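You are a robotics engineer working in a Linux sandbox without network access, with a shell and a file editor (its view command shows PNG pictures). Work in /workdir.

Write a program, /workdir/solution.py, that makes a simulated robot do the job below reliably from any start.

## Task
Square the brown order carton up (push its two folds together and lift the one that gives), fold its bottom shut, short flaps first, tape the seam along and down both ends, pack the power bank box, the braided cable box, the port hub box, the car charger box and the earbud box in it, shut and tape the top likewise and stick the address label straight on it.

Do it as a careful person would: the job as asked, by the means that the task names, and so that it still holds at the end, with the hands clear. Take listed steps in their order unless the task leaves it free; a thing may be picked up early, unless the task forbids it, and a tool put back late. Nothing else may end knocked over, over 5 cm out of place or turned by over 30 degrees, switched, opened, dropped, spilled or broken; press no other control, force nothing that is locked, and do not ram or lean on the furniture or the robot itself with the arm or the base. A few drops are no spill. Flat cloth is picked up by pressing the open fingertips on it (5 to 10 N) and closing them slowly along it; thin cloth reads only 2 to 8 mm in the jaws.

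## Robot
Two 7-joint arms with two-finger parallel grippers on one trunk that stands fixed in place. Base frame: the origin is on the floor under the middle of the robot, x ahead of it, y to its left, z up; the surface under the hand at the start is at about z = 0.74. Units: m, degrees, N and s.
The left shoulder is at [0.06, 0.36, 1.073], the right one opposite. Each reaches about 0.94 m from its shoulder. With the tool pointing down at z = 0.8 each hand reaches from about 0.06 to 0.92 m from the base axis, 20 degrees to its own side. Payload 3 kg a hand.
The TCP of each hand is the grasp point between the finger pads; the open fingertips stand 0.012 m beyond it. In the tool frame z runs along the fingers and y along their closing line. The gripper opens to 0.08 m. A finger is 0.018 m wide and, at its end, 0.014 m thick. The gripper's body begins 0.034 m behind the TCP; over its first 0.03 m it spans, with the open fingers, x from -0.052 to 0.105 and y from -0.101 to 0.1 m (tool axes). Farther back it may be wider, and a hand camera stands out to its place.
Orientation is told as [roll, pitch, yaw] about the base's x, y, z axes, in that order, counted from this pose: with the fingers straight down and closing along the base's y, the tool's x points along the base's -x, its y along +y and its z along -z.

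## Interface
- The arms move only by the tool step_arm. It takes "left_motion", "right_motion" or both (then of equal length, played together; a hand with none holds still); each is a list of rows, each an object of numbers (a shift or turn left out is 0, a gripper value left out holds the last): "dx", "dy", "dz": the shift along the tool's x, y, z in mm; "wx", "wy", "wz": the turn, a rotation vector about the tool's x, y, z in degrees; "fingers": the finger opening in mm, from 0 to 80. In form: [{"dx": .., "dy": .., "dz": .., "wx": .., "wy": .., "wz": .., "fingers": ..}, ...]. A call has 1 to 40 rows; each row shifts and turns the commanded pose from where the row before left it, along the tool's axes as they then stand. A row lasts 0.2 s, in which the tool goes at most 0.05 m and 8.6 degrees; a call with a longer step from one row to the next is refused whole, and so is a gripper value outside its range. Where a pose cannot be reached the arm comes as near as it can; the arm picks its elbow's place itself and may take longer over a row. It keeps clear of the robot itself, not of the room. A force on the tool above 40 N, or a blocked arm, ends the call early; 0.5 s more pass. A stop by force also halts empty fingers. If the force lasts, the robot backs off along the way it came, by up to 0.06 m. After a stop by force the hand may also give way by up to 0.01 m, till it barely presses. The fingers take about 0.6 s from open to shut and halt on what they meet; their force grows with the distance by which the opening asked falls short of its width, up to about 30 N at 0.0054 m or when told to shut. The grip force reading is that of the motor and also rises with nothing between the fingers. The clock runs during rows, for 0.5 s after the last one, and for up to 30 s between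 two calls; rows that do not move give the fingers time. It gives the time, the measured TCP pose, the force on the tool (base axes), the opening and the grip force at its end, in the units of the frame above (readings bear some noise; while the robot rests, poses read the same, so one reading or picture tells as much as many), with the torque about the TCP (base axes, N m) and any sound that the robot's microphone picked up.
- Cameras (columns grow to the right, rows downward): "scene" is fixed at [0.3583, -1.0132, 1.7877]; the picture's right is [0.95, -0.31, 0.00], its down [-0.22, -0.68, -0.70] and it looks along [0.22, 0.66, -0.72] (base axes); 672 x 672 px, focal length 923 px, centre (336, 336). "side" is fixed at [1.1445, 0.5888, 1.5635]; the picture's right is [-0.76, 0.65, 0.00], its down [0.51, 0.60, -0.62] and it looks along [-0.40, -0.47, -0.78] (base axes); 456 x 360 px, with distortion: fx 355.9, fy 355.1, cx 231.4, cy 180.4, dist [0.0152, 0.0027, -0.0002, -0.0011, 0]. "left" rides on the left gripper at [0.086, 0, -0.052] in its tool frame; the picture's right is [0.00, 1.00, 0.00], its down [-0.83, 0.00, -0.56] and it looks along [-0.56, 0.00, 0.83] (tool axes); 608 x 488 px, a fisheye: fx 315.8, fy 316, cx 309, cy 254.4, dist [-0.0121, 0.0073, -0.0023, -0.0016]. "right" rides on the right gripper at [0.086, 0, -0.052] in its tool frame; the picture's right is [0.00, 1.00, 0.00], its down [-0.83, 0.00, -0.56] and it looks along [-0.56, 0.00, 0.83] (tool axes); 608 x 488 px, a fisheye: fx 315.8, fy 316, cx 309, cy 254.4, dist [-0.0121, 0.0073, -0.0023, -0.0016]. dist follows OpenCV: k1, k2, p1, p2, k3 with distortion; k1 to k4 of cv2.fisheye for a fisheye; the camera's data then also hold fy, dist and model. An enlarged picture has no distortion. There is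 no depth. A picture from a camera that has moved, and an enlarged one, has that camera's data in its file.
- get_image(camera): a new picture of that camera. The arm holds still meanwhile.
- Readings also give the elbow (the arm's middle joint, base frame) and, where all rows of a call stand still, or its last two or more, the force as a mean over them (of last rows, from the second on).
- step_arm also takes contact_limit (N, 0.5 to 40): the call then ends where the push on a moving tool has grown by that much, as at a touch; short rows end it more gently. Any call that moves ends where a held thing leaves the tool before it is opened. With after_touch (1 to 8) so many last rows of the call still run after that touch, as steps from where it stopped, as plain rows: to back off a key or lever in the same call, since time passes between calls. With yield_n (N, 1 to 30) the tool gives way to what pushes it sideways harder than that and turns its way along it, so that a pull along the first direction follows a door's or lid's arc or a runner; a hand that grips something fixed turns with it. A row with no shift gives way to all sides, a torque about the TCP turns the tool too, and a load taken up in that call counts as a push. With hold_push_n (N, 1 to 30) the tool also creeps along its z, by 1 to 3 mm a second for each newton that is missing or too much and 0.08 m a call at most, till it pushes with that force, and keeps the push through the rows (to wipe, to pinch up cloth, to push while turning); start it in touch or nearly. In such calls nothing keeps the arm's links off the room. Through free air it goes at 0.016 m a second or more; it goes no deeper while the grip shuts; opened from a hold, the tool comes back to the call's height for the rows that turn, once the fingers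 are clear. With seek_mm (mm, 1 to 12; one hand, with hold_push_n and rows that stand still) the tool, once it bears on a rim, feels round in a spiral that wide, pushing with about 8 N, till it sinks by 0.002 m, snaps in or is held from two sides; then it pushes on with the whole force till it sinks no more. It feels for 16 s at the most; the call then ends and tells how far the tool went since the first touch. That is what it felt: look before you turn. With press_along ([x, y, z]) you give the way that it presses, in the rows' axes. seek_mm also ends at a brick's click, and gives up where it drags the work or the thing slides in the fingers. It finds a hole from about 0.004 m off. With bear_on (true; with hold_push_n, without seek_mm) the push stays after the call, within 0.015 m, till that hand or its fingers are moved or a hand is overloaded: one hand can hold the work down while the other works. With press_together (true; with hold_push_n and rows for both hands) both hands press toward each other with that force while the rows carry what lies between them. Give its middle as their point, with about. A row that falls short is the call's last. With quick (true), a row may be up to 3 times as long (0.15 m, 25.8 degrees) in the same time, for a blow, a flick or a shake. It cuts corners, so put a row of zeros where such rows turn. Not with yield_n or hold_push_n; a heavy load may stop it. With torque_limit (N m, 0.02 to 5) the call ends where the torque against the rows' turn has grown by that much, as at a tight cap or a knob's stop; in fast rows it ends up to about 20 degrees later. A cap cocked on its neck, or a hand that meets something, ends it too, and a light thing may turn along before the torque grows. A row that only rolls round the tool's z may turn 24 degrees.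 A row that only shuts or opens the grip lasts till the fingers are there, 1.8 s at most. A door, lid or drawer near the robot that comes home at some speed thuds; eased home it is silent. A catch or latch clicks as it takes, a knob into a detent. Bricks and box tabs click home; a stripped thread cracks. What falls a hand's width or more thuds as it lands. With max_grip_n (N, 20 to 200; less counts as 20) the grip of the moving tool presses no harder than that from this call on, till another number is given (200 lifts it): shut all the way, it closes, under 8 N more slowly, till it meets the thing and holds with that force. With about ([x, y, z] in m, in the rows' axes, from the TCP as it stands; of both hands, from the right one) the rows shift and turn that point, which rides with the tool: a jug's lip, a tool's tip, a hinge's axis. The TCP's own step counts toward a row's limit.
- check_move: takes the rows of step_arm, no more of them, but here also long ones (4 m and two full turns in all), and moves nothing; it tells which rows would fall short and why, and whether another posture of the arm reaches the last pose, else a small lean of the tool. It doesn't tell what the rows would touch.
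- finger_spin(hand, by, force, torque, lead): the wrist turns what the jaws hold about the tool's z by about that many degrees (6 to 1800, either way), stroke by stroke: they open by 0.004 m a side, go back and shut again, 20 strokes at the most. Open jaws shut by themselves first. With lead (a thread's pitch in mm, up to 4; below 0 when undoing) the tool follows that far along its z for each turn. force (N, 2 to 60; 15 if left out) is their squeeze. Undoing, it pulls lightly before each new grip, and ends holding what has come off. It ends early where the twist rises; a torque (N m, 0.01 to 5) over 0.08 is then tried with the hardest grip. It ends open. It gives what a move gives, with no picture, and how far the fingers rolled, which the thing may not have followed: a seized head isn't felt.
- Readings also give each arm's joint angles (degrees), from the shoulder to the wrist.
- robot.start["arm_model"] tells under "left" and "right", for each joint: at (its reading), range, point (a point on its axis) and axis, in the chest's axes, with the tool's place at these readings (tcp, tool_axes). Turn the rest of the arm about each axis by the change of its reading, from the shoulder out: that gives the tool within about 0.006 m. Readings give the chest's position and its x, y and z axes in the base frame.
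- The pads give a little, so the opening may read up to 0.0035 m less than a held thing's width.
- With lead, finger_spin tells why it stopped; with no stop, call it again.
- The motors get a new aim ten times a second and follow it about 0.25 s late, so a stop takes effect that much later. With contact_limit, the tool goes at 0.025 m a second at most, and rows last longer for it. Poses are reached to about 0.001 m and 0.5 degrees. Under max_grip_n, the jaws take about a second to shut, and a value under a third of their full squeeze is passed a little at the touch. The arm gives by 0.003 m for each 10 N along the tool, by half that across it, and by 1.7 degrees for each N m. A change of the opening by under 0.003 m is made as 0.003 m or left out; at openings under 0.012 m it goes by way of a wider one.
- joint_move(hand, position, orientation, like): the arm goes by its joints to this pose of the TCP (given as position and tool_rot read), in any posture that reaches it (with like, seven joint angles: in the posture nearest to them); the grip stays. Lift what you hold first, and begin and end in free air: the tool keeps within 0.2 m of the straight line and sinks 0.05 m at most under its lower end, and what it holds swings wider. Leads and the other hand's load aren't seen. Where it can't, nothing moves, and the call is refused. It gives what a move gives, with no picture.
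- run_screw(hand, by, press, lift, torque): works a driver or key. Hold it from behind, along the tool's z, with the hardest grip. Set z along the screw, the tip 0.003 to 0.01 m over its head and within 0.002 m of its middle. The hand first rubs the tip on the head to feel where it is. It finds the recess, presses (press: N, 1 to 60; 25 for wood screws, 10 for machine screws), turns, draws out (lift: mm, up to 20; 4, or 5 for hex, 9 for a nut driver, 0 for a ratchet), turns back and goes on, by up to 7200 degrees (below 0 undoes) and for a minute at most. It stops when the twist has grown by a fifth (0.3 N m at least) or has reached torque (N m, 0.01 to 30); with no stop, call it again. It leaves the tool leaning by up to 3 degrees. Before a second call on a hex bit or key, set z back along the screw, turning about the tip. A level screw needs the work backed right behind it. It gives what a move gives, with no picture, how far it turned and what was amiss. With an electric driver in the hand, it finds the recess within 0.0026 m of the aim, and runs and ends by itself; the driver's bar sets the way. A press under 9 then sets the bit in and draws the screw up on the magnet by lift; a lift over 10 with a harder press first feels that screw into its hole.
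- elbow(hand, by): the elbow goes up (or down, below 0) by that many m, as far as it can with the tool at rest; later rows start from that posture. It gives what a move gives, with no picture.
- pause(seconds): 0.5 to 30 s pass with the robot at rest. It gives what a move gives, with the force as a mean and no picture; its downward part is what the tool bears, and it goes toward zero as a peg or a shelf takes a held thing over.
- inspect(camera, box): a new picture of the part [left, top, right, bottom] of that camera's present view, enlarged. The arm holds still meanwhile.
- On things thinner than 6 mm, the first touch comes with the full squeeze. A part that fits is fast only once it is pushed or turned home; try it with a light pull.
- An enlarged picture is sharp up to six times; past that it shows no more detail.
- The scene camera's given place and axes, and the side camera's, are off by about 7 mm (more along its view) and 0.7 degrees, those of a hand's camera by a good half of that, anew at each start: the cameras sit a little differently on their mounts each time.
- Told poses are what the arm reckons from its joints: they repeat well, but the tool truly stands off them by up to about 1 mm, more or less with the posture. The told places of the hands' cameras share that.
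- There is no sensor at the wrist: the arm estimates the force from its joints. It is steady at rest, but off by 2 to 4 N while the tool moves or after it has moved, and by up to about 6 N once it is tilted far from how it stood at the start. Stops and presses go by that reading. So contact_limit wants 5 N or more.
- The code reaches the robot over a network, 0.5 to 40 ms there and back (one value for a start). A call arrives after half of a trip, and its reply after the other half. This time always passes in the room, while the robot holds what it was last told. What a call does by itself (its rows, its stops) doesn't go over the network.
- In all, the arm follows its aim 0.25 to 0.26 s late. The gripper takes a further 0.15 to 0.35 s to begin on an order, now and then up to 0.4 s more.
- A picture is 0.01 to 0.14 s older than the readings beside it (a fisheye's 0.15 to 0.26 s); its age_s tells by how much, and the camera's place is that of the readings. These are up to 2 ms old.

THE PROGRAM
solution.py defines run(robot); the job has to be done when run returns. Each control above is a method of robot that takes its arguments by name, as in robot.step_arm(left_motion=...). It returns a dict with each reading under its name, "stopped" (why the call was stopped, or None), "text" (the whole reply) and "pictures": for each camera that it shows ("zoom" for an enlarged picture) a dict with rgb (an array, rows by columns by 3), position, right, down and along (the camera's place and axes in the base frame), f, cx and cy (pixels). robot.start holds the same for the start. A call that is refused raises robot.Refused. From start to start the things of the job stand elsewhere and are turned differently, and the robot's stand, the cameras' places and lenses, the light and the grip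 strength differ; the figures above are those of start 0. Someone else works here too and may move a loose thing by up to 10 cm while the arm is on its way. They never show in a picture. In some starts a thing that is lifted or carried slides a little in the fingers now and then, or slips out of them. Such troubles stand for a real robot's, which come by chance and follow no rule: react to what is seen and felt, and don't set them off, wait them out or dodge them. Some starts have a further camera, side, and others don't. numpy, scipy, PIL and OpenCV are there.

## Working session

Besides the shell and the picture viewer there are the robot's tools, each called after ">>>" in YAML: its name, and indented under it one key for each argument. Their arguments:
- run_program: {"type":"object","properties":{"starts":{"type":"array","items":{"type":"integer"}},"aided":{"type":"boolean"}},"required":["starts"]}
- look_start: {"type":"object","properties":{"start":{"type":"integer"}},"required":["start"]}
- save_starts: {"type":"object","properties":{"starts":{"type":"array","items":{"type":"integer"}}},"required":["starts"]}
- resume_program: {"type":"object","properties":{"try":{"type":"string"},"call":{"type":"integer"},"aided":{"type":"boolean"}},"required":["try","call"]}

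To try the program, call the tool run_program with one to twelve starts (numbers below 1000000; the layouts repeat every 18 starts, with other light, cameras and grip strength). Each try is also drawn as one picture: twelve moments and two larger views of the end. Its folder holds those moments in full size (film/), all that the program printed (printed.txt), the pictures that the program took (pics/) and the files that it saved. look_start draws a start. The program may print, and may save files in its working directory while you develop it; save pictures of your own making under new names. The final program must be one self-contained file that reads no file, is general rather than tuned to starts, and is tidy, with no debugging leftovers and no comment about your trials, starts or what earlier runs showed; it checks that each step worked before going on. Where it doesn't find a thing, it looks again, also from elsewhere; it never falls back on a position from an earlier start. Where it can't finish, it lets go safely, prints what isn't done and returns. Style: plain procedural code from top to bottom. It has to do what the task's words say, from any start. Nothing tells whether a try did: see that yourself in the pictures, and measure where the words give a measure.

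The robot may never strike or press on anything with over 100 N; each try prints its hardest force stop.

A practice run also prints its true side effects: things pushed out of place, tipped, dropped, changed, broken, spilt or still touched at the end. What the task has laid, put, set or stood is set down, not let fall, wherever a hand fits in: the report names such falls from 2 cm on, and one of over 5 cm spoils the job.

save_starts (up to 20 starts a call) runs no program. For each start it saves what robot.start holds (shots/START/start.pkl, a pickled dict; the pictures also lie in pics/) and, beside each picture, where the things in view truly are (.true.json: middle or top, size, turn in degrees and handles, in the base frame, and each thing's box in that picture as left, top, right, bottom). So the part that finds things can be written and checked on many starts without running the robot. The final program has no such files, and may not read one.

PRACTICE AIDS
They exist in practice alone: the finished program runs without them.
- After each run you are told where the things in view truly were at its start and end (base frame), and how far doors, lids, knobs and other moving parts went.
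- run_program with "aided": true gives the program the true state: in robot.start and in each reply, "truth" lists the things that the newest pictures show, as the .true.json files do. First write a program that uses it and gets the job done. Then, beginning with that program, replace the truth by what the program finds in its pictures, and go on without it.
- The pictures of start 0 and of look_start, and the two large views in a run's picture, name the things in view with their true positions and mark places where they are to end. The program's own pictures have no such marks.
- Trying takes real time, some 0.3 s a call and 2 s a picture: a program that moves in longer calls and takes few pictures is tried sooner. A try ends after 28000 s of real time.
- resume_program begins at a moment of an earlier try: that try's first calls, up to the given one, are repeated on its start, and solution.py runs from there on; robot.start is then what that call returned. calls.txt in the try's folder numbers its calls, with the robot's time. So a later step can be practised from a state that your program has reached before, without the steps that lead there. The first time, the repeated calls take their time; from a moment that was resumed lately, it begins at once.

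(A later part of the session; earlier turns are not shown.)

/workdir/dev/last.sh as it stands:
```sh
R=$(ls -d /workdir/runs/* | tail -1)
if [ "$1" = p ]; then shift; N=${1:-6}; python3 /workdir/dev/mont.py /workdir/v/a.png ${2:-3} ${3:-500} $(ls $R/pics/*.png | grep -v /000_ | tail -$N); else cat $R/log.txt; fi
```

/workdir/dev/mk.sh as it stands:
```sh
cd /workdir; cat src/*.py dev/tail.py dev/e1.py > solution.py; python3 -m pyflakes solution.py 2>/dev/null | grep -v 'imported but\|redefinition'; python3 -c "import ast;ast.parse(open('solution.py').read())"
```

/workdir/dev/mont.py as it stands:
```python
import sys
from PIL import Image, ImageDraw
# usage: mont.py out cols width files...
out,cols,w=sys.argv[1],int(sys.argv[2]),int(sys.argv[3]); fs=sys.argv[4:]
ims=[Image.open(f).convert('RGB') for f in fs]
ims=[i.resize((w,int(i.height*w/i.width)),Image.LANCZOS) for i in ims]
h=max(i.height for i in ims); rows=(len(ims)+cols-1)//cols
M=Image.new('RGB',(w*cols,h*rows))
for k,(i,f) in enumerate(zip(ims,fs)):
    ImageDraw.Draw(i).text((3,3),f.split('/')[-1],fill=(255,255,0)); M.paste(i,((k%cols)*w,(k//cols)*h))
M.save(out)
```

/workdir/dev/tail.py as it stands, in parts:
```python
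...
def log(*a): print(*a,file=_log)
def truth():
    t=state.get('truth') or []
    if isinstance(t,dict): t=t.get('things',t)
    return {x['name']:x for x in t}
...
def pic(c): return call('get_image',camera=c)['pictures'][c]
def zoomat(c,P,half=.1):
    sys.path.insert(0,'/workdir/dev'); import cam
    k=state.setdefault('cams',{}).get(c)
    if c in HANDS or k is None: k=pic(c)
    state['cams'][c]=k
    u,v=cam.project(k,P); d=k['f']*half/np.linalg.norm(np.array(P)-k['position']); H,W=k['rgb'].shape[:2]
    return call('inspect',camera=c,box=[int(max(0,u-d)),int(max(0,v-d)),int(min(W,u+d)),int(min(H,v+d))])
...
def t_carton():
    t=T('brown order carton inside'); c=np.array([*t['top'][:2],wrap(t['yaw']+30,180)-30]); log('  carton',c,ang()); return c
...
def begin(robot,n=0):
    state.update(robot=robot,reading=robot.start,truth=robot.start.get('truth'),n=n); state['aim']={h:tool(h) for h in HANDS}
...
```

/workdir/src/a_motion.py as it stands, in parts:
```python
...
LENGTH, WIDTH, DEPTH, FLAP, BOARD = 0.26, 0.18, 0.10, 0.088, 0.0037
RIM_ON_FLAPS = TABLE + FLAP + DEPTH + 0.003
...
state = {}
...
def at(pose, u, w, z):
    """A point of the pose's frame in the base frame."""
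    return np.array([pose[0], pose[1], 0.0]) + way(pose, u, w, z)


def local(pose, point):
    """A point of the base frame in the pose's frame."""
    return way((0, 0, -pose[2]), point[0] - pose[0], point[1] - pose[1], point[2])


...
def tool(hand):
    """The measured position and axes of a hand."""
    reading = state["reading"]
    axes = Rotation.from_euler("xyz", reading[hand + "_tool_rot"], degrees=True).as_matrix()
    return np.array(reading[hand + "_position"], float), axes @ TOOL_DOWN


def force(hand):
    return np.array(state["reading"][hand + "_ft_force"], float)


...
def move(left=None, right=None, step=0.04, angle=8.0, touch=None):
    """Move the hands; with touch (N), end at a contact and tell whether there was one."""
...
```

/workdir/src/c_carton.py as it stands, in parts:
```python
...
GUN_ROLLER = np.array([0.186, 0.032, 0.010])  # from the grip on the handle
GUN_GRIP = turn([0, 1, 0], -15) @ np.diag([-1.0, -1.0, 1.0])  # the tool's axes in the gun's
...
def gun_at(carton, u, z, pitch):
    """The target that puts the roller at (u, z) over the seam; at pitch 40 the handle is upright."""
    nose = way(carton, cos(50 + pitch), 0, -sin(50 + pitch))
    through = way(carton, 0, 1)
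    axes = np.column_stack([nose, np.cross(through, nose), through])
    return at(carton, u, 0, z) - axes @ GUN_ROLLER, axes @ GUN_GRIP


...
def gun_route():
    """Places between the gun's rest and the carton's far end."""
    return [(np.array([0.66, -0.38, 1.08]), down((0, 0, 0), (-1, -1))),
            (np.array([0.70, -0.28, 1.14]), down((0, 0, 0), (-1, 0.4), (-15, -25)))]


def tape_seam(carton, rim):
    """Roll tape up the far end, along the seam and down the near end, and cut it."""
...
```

```bash
cd /workdir; sh dev/last.sh | cut -c1-260 | sed -n '3,5p;16,$p'; sh dev/last.sh p 4 2 600
```

```text
#29 crease_sho:286 t105 L(-4,3,7)w0 [0.601 0.017 0.94 ] q[17, 19, 14, 121, 28, 20, 66] R(-3,1,7)w0 [ 0.752 -0.074  0.939] q[11, 44, 12, 73, 0, 61, -39] bB=-39 lB=100 lW=88 rB=97 I=[0.666, -0.042, 0.926] y-31.0
#30 crease_sho:287 t116 L(-3,2,6)w0 R(-2,1,6)w0 bB=-39 lB=101 lW=88 rB=99 I=[0.666, -0.042, 0.926] y-31.0
#31 crease_sho:288 t117 L(-0,2,-0)w0 [0.584 0.027 1.026] q[21, 9, 9, 117, 10, 41, 83] R(-2,-0,2)w0 [ 0.77  -0.086  1.027] q[13, 40, 10, 68, -3, 67, -37] bB=-39 fB=-38 lB=60 lW=88 rB=59 I=[0.666, -0.042, 0.926] y-31.0
#42 fold_long_:315 t159 L(0,3,1)w0 [0.646 0.04  1.051] q[5, 18, 21, 100, 11, 53, 34] R(-1,1,2)w0 [ 0.596 -0.256  1.061] q[12, 0, -1, 119, 0, 59, -47] bB=52 bT=1 fB=53 lB=89 lW=88 rB=89 I=[0.668, -0.033, 0.926] y-30.0
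  carton [  0.668  -0.033 -30.   ] bB=52 bT=1 fB=53 lB=89 lW=88 rB=89 I=[0.668, -0.033, 0.926] y-30.0
#44 t_gun:432 t160 R(-1,-0,1)w45 [ 0.641 -0.42   1.   ] q[2, 10, -8, 116, 1, 53, -97] bB=52 fB=53 lB=89 lW=88 rB=89 I=[0.668, -0.033, 0.926] y-30.0
#46 hold_shut:322 t162 L(-0,1,1)w80 [0.59  0.012 1.034] q[10, 9, 23, 119, -9, 32, 10] bB=52 fB=53 lB=89 lW=88 rB=89 I=[0.668, -0.033, 0.926] y-30.0
#47 hold_shut:323 t165 L(-1,4,12)w78 [0.59  0.011 0.949] q[13, 17, 19, 122, -17, 21, 16] bB=88 fB=89 fT=1 lB=90 lW=88 rB=90 I=[0.668, -0.033, 0.926] y-30.0
#48 take_gun:350 t167 L(1,3,11)w78 R(-2,1,-1)w45 [ 0.665 -0.461  0.901] q[5, 23, -12, 115, -15, 40, -86] bB=89 fB=89 lB=90 lW=88 rB=90 I=[0.668, -0.033, 0.926] y-30.0
#49 take_gun:351 t168 L(1,3,11)w78 R(-4,-1,3)w45 [ 0.664 -0.461  0.782] q[5, 37, -13, 113, -14, 27, -84] bB=89 fB=89 lB=90 lW=88 rB=90 I=[0.668, -0.033, 0.926] y-30.0
#50 take_gun:352 t170 L(2,2,11)w79 R(-3,-2,4)w22 [ 0.664 -0.461  0.782] q[5, 37, -13, 113, -14, 27, -84] bB=89 fB=89 lB=90 lW=88 rB=90 I=[0.668, -0.033, 0.926] y-30.0
#51 take_gun:353 t172 L(1,3,12)w79 R(-2,0,-4)w22 [ 0.664 -0.461  0.981] q[5, 15, -12, 113, -15, 50, -88] bB=89 fB=89 lB=90 lW=88 rB=90 I=[0.668, -0.033, 0.926] y-30.0
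  carton [  0.668  -0.033 -30.   ] bB=89 fB=89 lB=90 lW=88 rB=90 I=[0.668, -0.033, 0.926] y-30.0
#53 tape_seam:370 t181 L(-1,3,8)w80 R(-0,0,-0)w0 [ 0.881 -0.169  1.047] q[0, 49, 7, 77, 122, 67, 58] bB=84 fB=84 lB=90 lW=88 rB=90 I=[0.668, -0.034, 0.926] y-30.0 ['stopped in row 36 (right hand): the held thing left the tool; the commanded pose is now the mea
FAILED a move fell short (stopped in row 36 (right hand): the held thing left the tool; the commanded pose is now the measured one)
```

View /workdir/runs/046_start11/film.png

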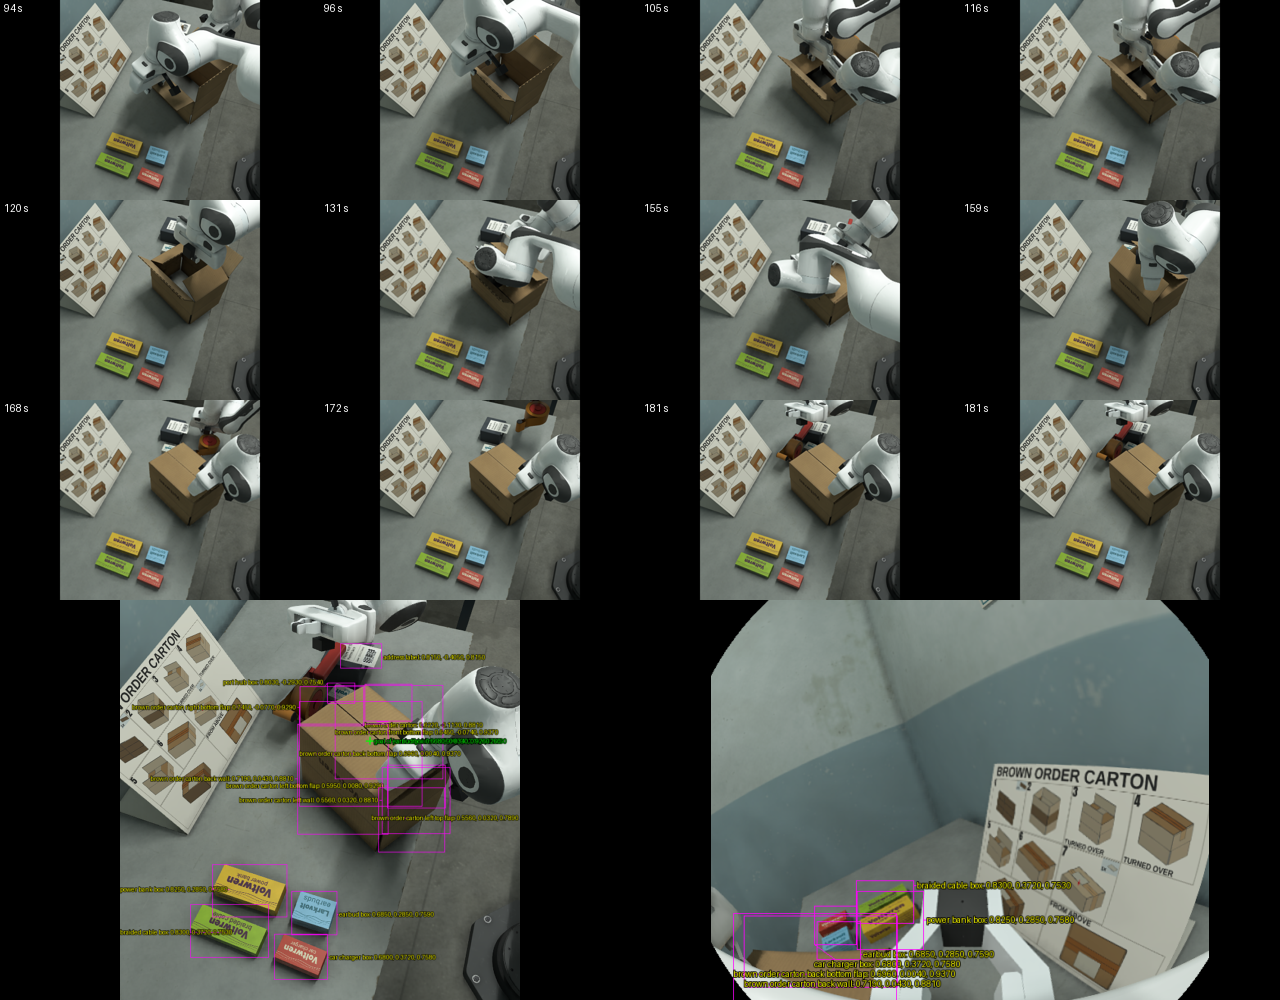

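```bash
cd /workdir; tail -3 runs/046_start11/log.txt; ls runs/046_start11/film runs/046_start11/pics | head -40
```

```text
  carton [  0.668  -0.033 -30.   ] bB=89 fB=89 lB=90 lW=88 rB=90 I=[0.668, -0.033, 0.926] y-30.0
#53 tape_seam:370 t181 L(-1,3,8)w80 R(-0,0,-0)w0 [ 0.881 -0.169  1.047] q[0, 49, 7, 77, 122, 67, 58] bB=84 fB=84 lB=90 lW=88 rB=90 I=[0.668, -0.034, 0.926] y-30.0 ['stopped in row 36 (right hand): the held thing left the tool; the commanded pose is now the measured one']
FAILED a move fell short (stopped in row 36 (right hand): the held thing left the tool; the commanded pose is now the measured one)
runs/046_start11/film:
00_94s.png
01_96s.png
02_105s.png
03_116s.png
04_120s.png
05_131s.png
06_155s.png
07_159s.png
08_168s.png
09_172s.png
10_181s.png
11_181s.png

runs/046_start11/pics:
038_scene.json
038_scene.png
046_scene.json
046_scene.png
059_scene.json
059_scene.png
061_right.json
061_right.png
069_scene.json
069_scene.png
071_scene.json
071_scene.png
```

```bash
cd /workdir; cat > dev/e1.py <<'E'
def main(robot):
    begin(robot,51); state['q']=1;  rim=RIM_ON_FLAPS
    carton=np.array([.668,-.033,-30]); top, end = rim + 0.004, LENGTH / 2 + 0.004
    pic('right')
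    for t in gun_route() + [gun_at(carton, end + 0.04, top + 0.02, 50), gun_at(carton, end + 0.03, top - 0.056, 58)]:
        move(right=t); pic('right'); log(truth().get('red tape gun'),state['reading']['right_moment'])
    pic('scene')
E
sh dev/mk.sh
```

```text
(no output)
```

>>> resume_program:
  try: "046_start11"
  call: 51
  aided: true

```text
start 11: the program ran to its end; ended at 182 s after 10 calls; force stops 0; side effects: order carton back bottom is still touched; order carton front bottom is still touched; order gun is still touched; picture: runs/047_start11/film.png
truly, at the start (base frame, m): brown order carton middle [0.73, 0.09, 0.742], turned -90.0 degrees; power bank box middle [0.825, 0.285, 0.758], turned 1.0 degrees; brown order carton inside top [0.685, 0.09, 0.833], turned -90.0 degrees; braided cable box middle [0.83, 0.372, 0.753], turned -1.0 degrees; port hub box middle [0.81, -0.28, 0.754], turned 1.0 degrees; car charger box middle [0.68, 0.372, 0.758], turned -2.0 degrees; earbud box middle [0.685, 0.285, 0.759], turned 2.0 degrees; address label middle [0.815, -0.405, 0.815], turned -90.0 degrees; brown order carton left bottom flap middle [0.638, 0.13, 0.749], turned to 0.0 degrees (shut 90.0, open 0.0); brown order carton back bottom flap middle [0.634, -0.09, 0.752], turned to 0.0 degrees (shut 90.0, open 0.0); brown order carton right bottom flap middle [0.638, -0.13, 0.745], turned to -0.0 degrees (shut 90.0, open 0.0); brown order carton front bottom flap middle [0.634, 0.09, 0.742], turned to 0.0 degrees (shut 90.0, open 0.0); brown order carton back wall middle [0.73, -0.09, 0.752], turned to 178.0 degrees (shut 90.0, open 0.0); brown order carton left wall middle [0.73, 0.13, 0.749], turned to 2.0 degrees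 (shut 90.0, open 0.0); brown order carton back top flap middle [0.826, -0.09, 0.752], turned to 0.0 degrees (shut 90.0, open 0.0); red tape gun middle [0.646, -0.416, 0.769], turned 92.0 degrees
truly, at the end (base frame, m): brown order carton middle [0.622, -0.113, 0.881], turned -30.0 degrees; power bank box middle [0.825, 0.285, 0.758], turned 1.0 degrees; brown order carton inside top [0.668, -0.033, 0.926], turned -30.0 degrees; braided cable box middle [0.83, 0.372, 0.753], turned -1.0 degrees; port hub box middle [0.81, -0.28, 0.754], turned 1.0 degrees; car charger box middle [0.68, 0.372, 0.758], turned -2.0 degrees; earbud box middle [0.685, 0.285, 0.759], turned 2.0 degrees; address label middle [0.815, -0.405, 0.815], turned -90.0 degrees; brown order carton left bottom flap middle [0.595, 0.008, 0.928], turned to 89.7 degrees (shut 90.0, open 0.0); red tape gun middle [0.893, -0.154, 1.003], turned 137.0 degrees; brown order carton left wall middle [0.556, 0.032, 0.881], turned to 88.4 degrees (shut 90.0, open 0.0); brown order carton front bottom flap middle [0.645, -0.073, 0.933], turned to 89.0 degrees (shut 90.0, open 0.0); brown order carton back bottom flap middle [0.696, 0.004, 0.933], turned to 88.8 degrees (shut 90.0, open 0.0); brown order carton back wall middle [0.719, 0.044, 0.881], turned to 91.6 degrees (shut 90.0, open 0.0); brown order carton left top flap middle [0.556, 0.032, 0.789], turned to 0.0 degrees (shut 90.0, open 0.0); brown order carton right bottom flap middle [0.745, -0.077, 0.928], turned to 89.7 degrees (shut 90.0, open 0.0)
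truly, parts that move: brown order carton left bottom flap turns from 90 (shut) to 0 (open) degrees: 0 at the start, 0 to 101.3 on the way, 89.7 at the end; brown order carton back bottom flap turns from 90 (shut) to 0 (open) degrees: 0 at the start, -39.3 to 88.8 on the way, 88.8 at the end; brown order carton right bottom flap turns from 90 (shut) to 0 (open) degrees: -0 at the start, -0 to 98.8 on the way, 89.7 at the end; brown order carton front bottom flap turns from 90 (shut) to 0 (open) degrees: 0 at the start, -38.3 to 90.3 on the way, 89 at the end; brown order carton back wall turns from 90 (shut) to 0 (open) degrees: 178 at the start, 91.1 to 178 on the way, 91.6 at the end; brown order carton left wall turns from 90 (shut) to 0 (open) degrees: 2 at the start, 2 to 88.9 on the way, 88.4 at the end; brown order carton back top flap turns from 90 (shut) to 0 (open) degrees: 0 at the start, 0 to 5.4 on the way, 1.2 at the end; brown order carton right wall turns from 90 (shut) to 0 (open) degrees: 88.9 at the start, 87.9 to 88.9 on the way, 88.4 at the end
```

```bash
cd /workdir; sh dev/last.sh | cut -c1-260; sh dev/last.sh p 6 3 500
```

```text
#53 main:449 t175 L(1,3,11)w79 R(-1,1,-2)w22 [ 0.661 -0.38   1.081] q[8, 9, -11, 105, 2, 66, -48] bB=89 fB=89 lB=90 lW=88 rB=90 I=[0.668, -0.033, 0.926] y-30.0
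{'name': 'red tape gun', 'centre': [0.682, -0.334, 1.077], 'size': [0.307, 0.125, 0.058], 'yaw': 45.0, 'tilt': 12, 'foot_top_z': [1.017, 1.138], 'handles': [[0.629, -0.411, 1.058]]} [-0.44, 0.09, 0.0]
#55 main:449 t178 L(1,3,11)w79 R(-2,0,-4)w22 [ 0.7   -0.28   1.142] q[10, 6, -9, 105, 32, 56, 7] bB=89 fB=89 lB=90 lW=88 rB=90 I=[0.668, -0.033, 0.926] y-30.0
{'name': 'red tape gun', 'centre': [0.75, -0.282, 1.151], 'size': [0.307, 0.125, 0.058], 'yaw': -29.0, 'tilt': 33, 'foot_top_z': [1.059, 1.242], 'handles': [[0.665, -0.253, 1.12]]} [-0.03, 0.04, -0.17]
#57 main:449 t181 L(1,3,11)w79 R(-2,-1,-4)w22 [ 0.869 -0.161  1.135] q[-1, 40, 8, 79, 120, 65, 56] bB=89 fB=89 lB=90 lW=88 rB=90 I=[0.668, -0.033, 0.926] y-30.0
{'name': 'red tape gun', 'centre': [0.886, -0.151, 1.089], 'size': [0.307, 0.125, 0.058], 'yaw': 127.0, 'tilt': 94, 'foot_top_z': [0.925, 1.253], 'handles': [[0.882, -0.157, 1.184]]} [0.22, 0.36, -0.19]
#59 main:449 t182 L(1,3,12)w79 R(-1,-2,-4)w22 [ 0.882 -0.167  1.049] q[-1, 49, 7, 76, 122, 67, 59] bB=89 fB=89 lB=90 lW=88 rB=90 I=[0.668, -0.033, 0.926] y-30.0
{'name': 'red tape gun', 'centre': [0.893, -0.154, 1.003], 'size': [0.307, 0.125, 0.058], 'yaw': 137.0, 'tilt': 94, 'foot_top_z': [0.836, 1.17], 'handles': [[0.9, -0.166, 1.097]]} [0.06, 0.37, -0.12]
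```

View /workdir/v/a.png

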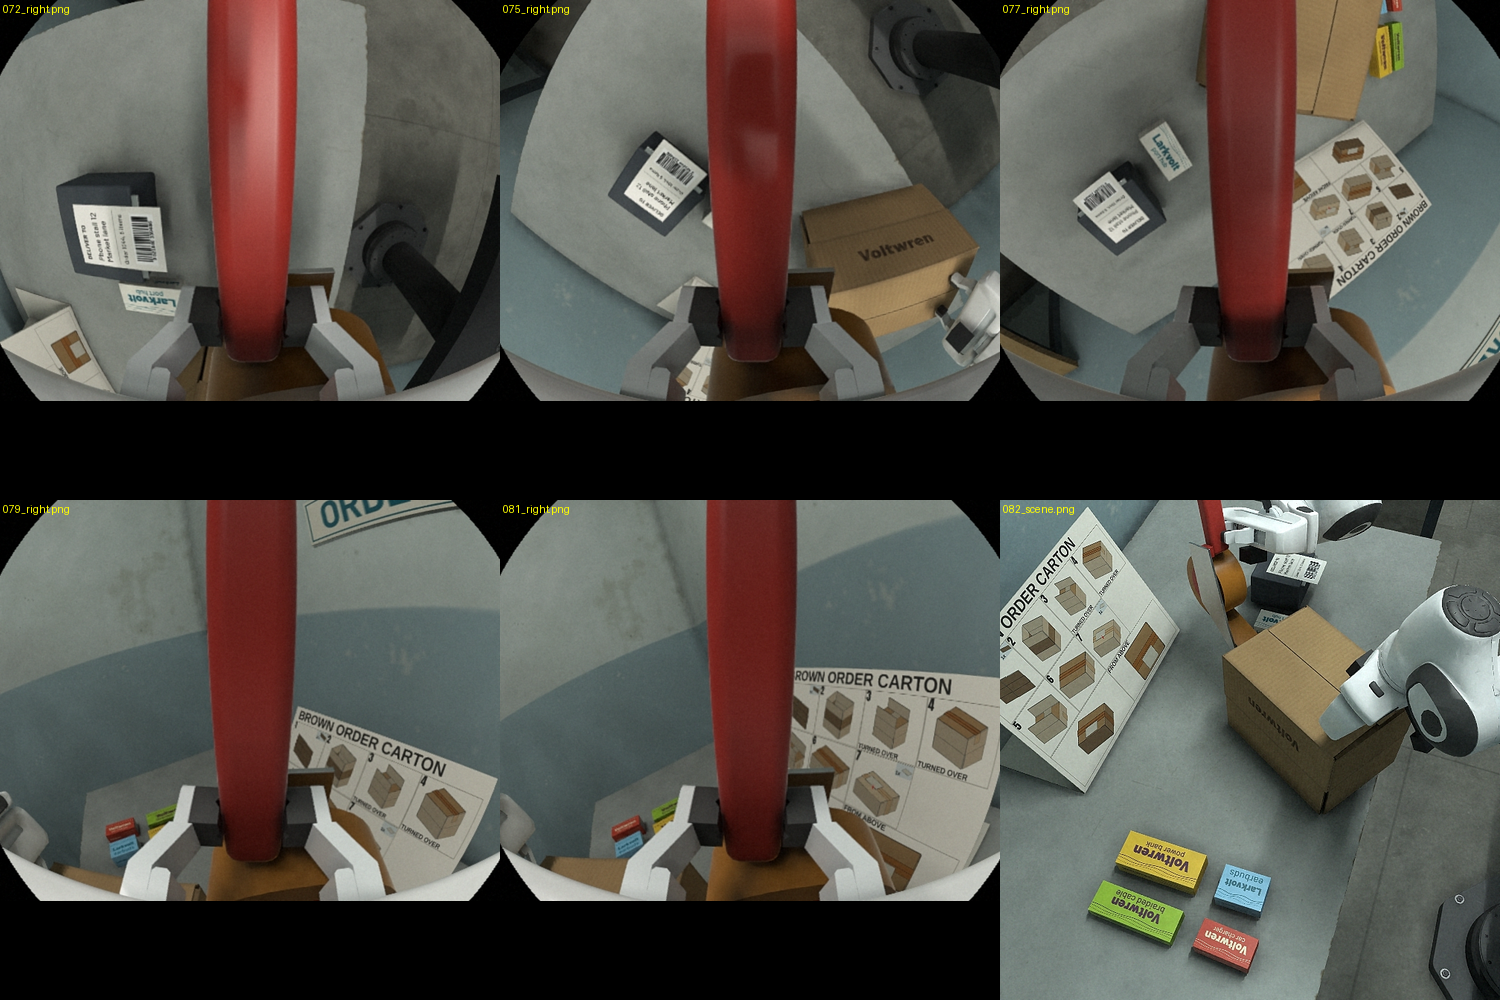

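```bash
cd /workdir; cat > dev/e1.py <<'E'
def main(robot):
    begin(robot,51); state['q']=1;  rim=RIM_ON_FLAPS
    c=t_carton(); tape_seam(c,rim); pic('scene'); zoomat('scene',at(c,-.13,0,.9),.1); pic('side'); pic('left')
E
sh dev/mk.sh
```

```text
(no output)
```

>>> resume_program:
  try: "046_start11"
  call: 51
  aided: true

```text
start 11: the program ran to its end; ended at 212 s after 15 calls; force stops 0; side effects: order carton back bottom is still touched; order gun is still touched; picture: runs/048_start11/film.png
truly, at the start (base frame, m): brown order carton middle [0.73, 0.09, 0.742], turned -90.0 degrees; power bank box middle [0.825, 0.285, 0.758], turned 1.0 degrees; brown order carton inside top [0.685, 0.09, 0.833], turned -90.0 degrees; braided cable box middle [0.83, 0.372, 0.753], turned -1.0 degrees; port hub box middle [0.81, -0.28, 0.754], turned 1.0 degrees; car charger box middle [0.68, 0.372, 0.758], turned -2.0 degrees; earbud box middle [0.685, 0.285, 0.759], turned 2.0 degrees; address label middle [0.815, -0.405, 0.815], turned -90.0 degrees; brown order carton left bottom flap middle [0.638, 0.13, 0.749], turned to 0.0 degrees (shut 90.0, open 0.0); brown order carton back bottom flap middle [0.634, -0.09, 0.752], turned to 0.0 degrees (shut 90.0, open 0.0); brown order carton right bottom flap middle [0.638, -0.13, 0.745], turned to -0.0 degrees (shut 90.0, open 0.0); brown order carton front bottom flap middle [0.634, 0.09, 0.742], turned to 0.0 degrees (shut 90.0, open 0.0); brown order carton back wall middle [0.73, -0.09, 0.752], turned to 178.0 degrees (shut 90.0, open 0.0); brown order carton left wall middle [0.73, 0.13, 0.749], turned to 2.0 degrees (shut 90.0, open 0.0); brown order carton back top flap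 middle [0.826, -0.09, 0.752], turned to 0.0 degrees (shut 90.0, open 0.0); red tape gun middle [0.646, -0.416, 0.769], turned 92.0 degrees
truly, at the end (base frame, m): brown order carton middle [0.621, -0.114, 0.881], turned -30.0 degrees; power bank box middle [0.825, 0.285, 0.758], turned 1.0 degrees; braided cable box middle [0.83, 0.372, 0.753], turned -1.0 degrees; port hub box middle [0.81, -0.28, 0.754], turned 1.0 degrees; car charger box middle [0.68, 0.372, 0.758], turned -2.0 degrees; earbud box middle [0.685, 0.285, 0.759], turned 2.0 degrees; address label middle [0.815, -0.405, 0.815], turned -90.0 degrees; brown order carton back bottom flap middle [0.696, 0.004, 0.944], turned to 74.4 degrees (shut 90.0, open 0.0); red tape gun middle [0.455, 0.1, 0.976], turned -25.0 degrees; brown order carton back wall middle [0.718, 0.042, 0.881], turned to 91.7 degrees (shut 90.0, open 0.0); brown order carton left bottom flap middle [0.595, 0.007, 0.929], turned to 88.8 degrees (shut 90.0, open 0.0); brown order carton front bottom flap middle [0.64, -0.082, 0.96], turned to 52.9 degrees (shut 90.0, open 0.0); brown order carton right bottom flap middle [0.745, -0.078, 0.929], turned to 89.3 degrees (shut 90.0, open 0.0); brown order carton left wall middle [0.556, 0.031, 0.881], turned to 88.3 degrees (shut 90.0, open 0.0); brown order carton back top flap middle [0.718, 0.042, 0.785], turned to 0.1 degrees (shut 90.0, open 0.0); brown order carton left top flap middle [0.556, 0.031, 0.789], turned to 0.0 degrees (shut 90.0, open 0.0)
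truly, parts that move: brown order carton left bottom flap turns from 90 (shut) to 0 (open) degrees: 0 at the start, 0 to 89.7 on the way, 88.8 at the end; brown order carton back bottom flap turns from 90 (shut) to 0 (open) degrees: 0 at the start, 0 to 89.3 on the way, 74.4 at the end; brown order carton right bottom flap turns from 90 (shut) to 0 (open) degrees: -0 at the start, -0 to 89.7 on the way, 89.3 at the end; brown order carton front bottom flap turns from 90 (shut) to 0 (open) degrees: 0 at the start, 0 to 89.3 on the way, 52.9 at the end; brown order carton back wall turns from 90 (shut) to 0 (open) degrees: 178 at the start, 91.6 to 178 on the way, 91.7 at the end; brown order carton left wall turns from 90 (shut) to 0 (open) degrees: 2 at the start, 2 to 88.4 on the way, 88.3 at the end; brown order carton back top flap turns from 90 (shut) to 0 (open) degrees: 0 at the start, 0 to 0.2 on the way, 0.1 at the end; brown order carton left top flap turns from 90 (shut) to 0 (open) degrees: 0 at the start, 0 to 0 on the way, 0 at the end
```

```bash
cd /workdir; sh dev/last.sh | cut -c1-260; sh dev/last.sh p 4 2 600
```

```text
  carton [  0.668  -0.033 -30.   ] bB=89 fB=89 lB=90 lW=88 rB=90 I=[0.668, -0.033, 0.926] y-30.0
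#53 tape_seam:370 t181 L(1,3,11)w79 R(-0,-0,-5)w22 [ 0.882 -0.167  1.048] q[0, 49, 7, 76, 122, 67, 59] bB=89 fB=89 lB=90 lW=88 rB=90 I=[0.668, -0.033, 0.926] y-30.0
#54 tape_seam:371 t182 L(1,3,11)w79 R(3,-2,-4)w22 [ 0.865 -0.159  1.049] q[-1, 46, 8, 81, 123, 67, 55] bB=89 fB=89 lB=90 lW=88 rB=90 I=[0.668, -0.033, 0.926] y-30.0
#55 tape_seam:372 t187 L(1,3,11)w79 R(-2,-2,-5)w22 [ 0.83  -0.137  1.127] q[-1, 35, 9, 89, 122, 66, 49] bB=89 fB=89 lB=90 lW=88 rB=90 I=[0.668, -0.033, 0.926] y-30.0
#56 tape_seam:373 t190 L(2,3,10)w79 R(-2,-2,-4)w22 [ 0.767 -0.101  1.131] q[0, 25, 12, 104, 127, 67, 41] bB=89 fB=89 lB=90 lW=88 rB=90 I=[0.668, -0.033, 0.926] y-30.0
#57 tape_seam:375 t193 L(-0,4,-0)w80 [0.683 0.053 0.971] q[-16, 46, 47, 84, 2, 66, -99] bB=87 fB=86 lB=90 lW=88 rB=90 I=[0.667, -0.034, 0.926] y-30.0
#58 tape_seam:377 t195 L(-4,5,18)w79 [0.683 0.053 0.949] q[-16, 48, 46, 85, 2, 63, -100] bB=87 fB=86 lB=90 lW=88 rB=90 I=[0.667, -0.035, 0.926] y-30.0
#59 tape_seam:378 t203 L(-2,5,20)w79 R(-2,-2,-5)w22 [0.504 0.05  1.132] q[9, -1, 24, 139, 146, 68, -2] bB=76 fB=53 lB=89 lW=88 rB=89 I=[0.667, -0.035, 0.926] y-30.0
#60 tape_seam:380 t209 L(-2,5,21)w79 R(-2,-1,-4)w22 [0.405 0.108 1.049] q[15, 2, 30, 144, 149, 66, -50] bB=74 fB=53 lB=89 lW=88 rB=89 I=[0.667, -0.035, 0.926] y-30.0
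#61 tape_seam:381 t212 L(-1,5,20)w79 R(-0,-0,-3)w22 [0.406 0.109 0.979] q[15, 15, 28, 143, 147, 73, -59] bB=74 fB=53 lB=89 lW=88 rB=89 I=[0.667, -0.035, 0.926] y-30.0
```

```bash
cd /workdir; cat > dev/e1.py <<'E'
def fr(c):
    r=state['reading']; p,R=tool('right'); Rg=R@GUN_GRIP.T; o=np.array([*c[:2],0])
    return f"roller {local(c,p+Rg@GUN_ROLLER)} F {local(c,force('right')+o)} M {local(c,np.array(r['right_moment'])+o)}"
def main(robot):
    begin(robot,53); state['q']=0;  rim=RIM_ON_FLAPS
    c=np.array([.668,-.033,-30]); top, end = rim + 0.004, LENGTH / 2 + 0.004
    state['aim']['right']=gun_at(c, end + 0.03, top - 0.056, 58); log(fr(c))
    move(right=gun_at(c,end+.03,top+.03,45)); move(right=gun_at(c,.09,top+.03,45)); log(fr(c))
    zoomat('side',at(c,.09,0,.96),.07); zoomat('scene',at(c,.09,0,.96),.07); pic('left'); pic('right'); log(truth().get('red tape gun'),tool('right'))
    for z in(.016,.013,.010,.007,.004,.001):
        move(right=gun_at(c,.09,top+z,45),step=.005); log(fr(c))
        if force('right')[2]>5: break
    zoomat('side',at(c,.09,0,.95),.05); zoomat('scene',at(c,.09,0,.95),.05)
E
sh dev/mk.sh
```

```text
(no output)
```

>>> resume_program:
  try: "048_start11"
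  call: 53
  aided: true

```text
start 11: the program ran to its end; ended at 189 s after 16 calls; force stops 0; side effects: order carton back bottom is still touched; order carton front bottom is still touched; order gun is still touched; picture: runs/049_start11/film.png
truly, at the start (base frame, m): brown order carton middle [0.73, 0.09, 0.742], turned -90.0 degrees; power bank box middle [0.825, 0.285, 0.758], turned 1.0 degrees; brown order carton inside top [0.685, 0.09, 0.833], turned -90.0 degrees; braided cable box middle [0.83, 0.372, 0.753], turned -1.0 degrees; port hub box middle [0.81, -0.28, 0.754], turned 1.0 degrees; car charger box middle [0.68, 0.372, 0.758], turned -2.0 degrees; earbud box middle [0.685, 0.285, 0.759], turned 2.0 degrees; address label middle [0.815, -0.405, 0.815], turned -90.0 degrees; brown order carton left bottom flap middle [0.638, 0.13, 0.749], turned to 0.0 degrees (shut 90.0, open 0.0); brown order carton back bottom flap middle [0.634, -0.09, 0.752], turned to 0.0 degrees (shut 90.0, open 0.0); brown order carton right bottom flap middle [0.638, -0.13, 0.745], turned to -0.0 degrees (shut 90.0, open 0.0); brown order carton front bottom flap middle [0.634, 0.09, 0.742], turned to 0.0 degrees (shut 90.0, open 0.0); brown order carton back wall middle [0.73, -0.09, 0.752], turned to 178.0 degrees (shut 90.0, open 0.0); brown order carton left wall middle [0.73, 0.13, 0.749], turned to 2.0 degrees (shut 90.0, open 0.0); brown order carton back top flap middle [0.826, -0.09, 0.752], turned to 0.0 degrees (shut 90.0, open 0.0); red tape gun middle [0.646, -0.416, 0.769], turned 92.0 degrees
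truly, at the end (base frame, m): brown order carton middle [0.622, -0.113, 0.881], turned -30.0 degrees; power bank box middle [0.825, 0.285, 0.758], turned 1.0 degrees; brown order carton inside top [0.668, -0.033, 0.926], turned -30.0 degrees; braided cable box middle [0.83, 0.372, 0.753], turned -1.0 degrees; port hub box middle [0.81, -0.28, 0.754], turned 1.0 degrees; car charger box middle [0.68, 0.372, 0.758], turned -2.0 degrees; earbud box middle [0.685, 0.285, 0.759], turned 2.0 degrees; address label middle [0.815, -0.405, 0.815], turned -90.0 degrees; brown order carton left bottom flap middle [0.595, 0.008, 0.928], turned to 90.0 degrees (shut 90.0, open 0.0); red tape gun middle [0.803, -0.103, 1.081], turned 115.0 degrees; brown order carton left wall middle [0.556, 0.032, 0.881], turned to 88.4 degrees (shut 90.0, open 0.0); brown order carton front bottom flap middle [0.645, -0.073, 0.932], turned to 90.2 degrees (shut 90.0, open 0.0); brown order carton back bottom flap middle [0.696, 0.004, 0.932], turned to 90.3 degrees (shut 90.0, open 0.0); brown order carton back wall middle [0.719, 0.044, 0.881], turned to 91.6 degrees (shut 90.0, open 0.0); brown order carton left top flap middle [0.556, 0.032, 0.789], turned to 0.0 degrees (shut 90.0, open 0.0); brown order carton right bottom flap middle [0.745, -0.077, 0.928], turned to 90.0 degrees (shut 90.0, open 0.0)
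truly, parts that move: brown order carton left bottom flap turns from 90 (shut) to 0 (open) degrees: 0 at the start, 0 to 90 on the way, 90 at the end; brown order carton back bottom flap turns from 90 (shut) to 0 (open) degrees: 0 at the start, 0 to 90.3 on the way, 90.3 at the end; brown order carton right bottom flap turns from 90 (shut) to 0 (open) degrees: -0 at the start, -0 to 90 on the way, 90 at the end; brown order carton front bottom flap turns from 90 (shut) to 0 (open) degrees: 0 at the start, 0 to 90.2 on the way, 90.2 at the end; brown order carton back wall turns from 90 (shut) to 0 (open) degrees: 178 at the start, 91.6 to 178 on the way, 91.6 at the end; brown order carton left wall turns from 90 (shut) to 0 (open) degrees: 2 at the start, 2 to 88.4 on the way, 88.4 at the end; brown order carton back top flap turns from 90 (shut) to 0 (open) degrees: 0 at the start, 0 to 0 on the way, 0 at the end; brown order carton left top flap turns from 90 (shut) to 0 (open) degrees: 0 at the start, 0 to 0 on the way, 0 at the end
```

```bash
cd /workdir; sh dev/last.sh | cut -c1-260 | grep -v '^#'; sh dev/last.sh p 8 4 420
```

```text
roller [0.1637 0.002  0.8811] F [-0.0598 -0.4964 -4.7   ] M [ 0.0519  0.3302 -0.07  ]
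roller [0.0901 0.0013 0.9693] F [-1.9883 -1.9562 -4.3   ] M [-0.0428  0.4141 -0.31  ]
{'name': 'red tape gun', 'centre': [0.803, -0.103, 1.106], 'size': [0.307, 0.125, 0.058], 'yaw': 114.0, 'tilt': 94, 'foot_top_z': [0.946, 1.267], 'handles': [[0.793, -0.105, 1.201]]} (array([ 0.784 , -0.1113,  1.1514]), array([[-0.0531,  0.8633,  0.5019],
       [-0.2756, -0.4957,  0.8236],
       [ 0.9598, -0.0946,  0.2642]]))
roller [0.0902 0.0018 0.9557] F [-2.4713 -2.1196 -3.7   ] M [-0.0934  0.3618 -0.23  ]
roller [0.0903 0.0017 0.9524] F [-0.2294 -1.4026 -3.5   ] M [-0.0921  0.3394 -0.04  ]
roller [0.09   0.0014 0.9495] F [-1.7383 -2.3892 -4.2   ] M [-0.0241  0.4018 -0.18  ]
roller [0.0887 0.0015 0.946 ] F [-0.6088 -2.5454 -3.5   ] M [ 0.0475  0.4777 -0.11  ]
roller [0.0885 0.0019 0.9451] F [ 0.484  -2.8383  2.    ] M [ 0.0444  0.603  -0.09  ]
roller [0.0882 0.0022 0.9448] F [ 1.0438 -3.2079  6.8   ] M [ 0.0301  0.7679 -0.06  ]
```

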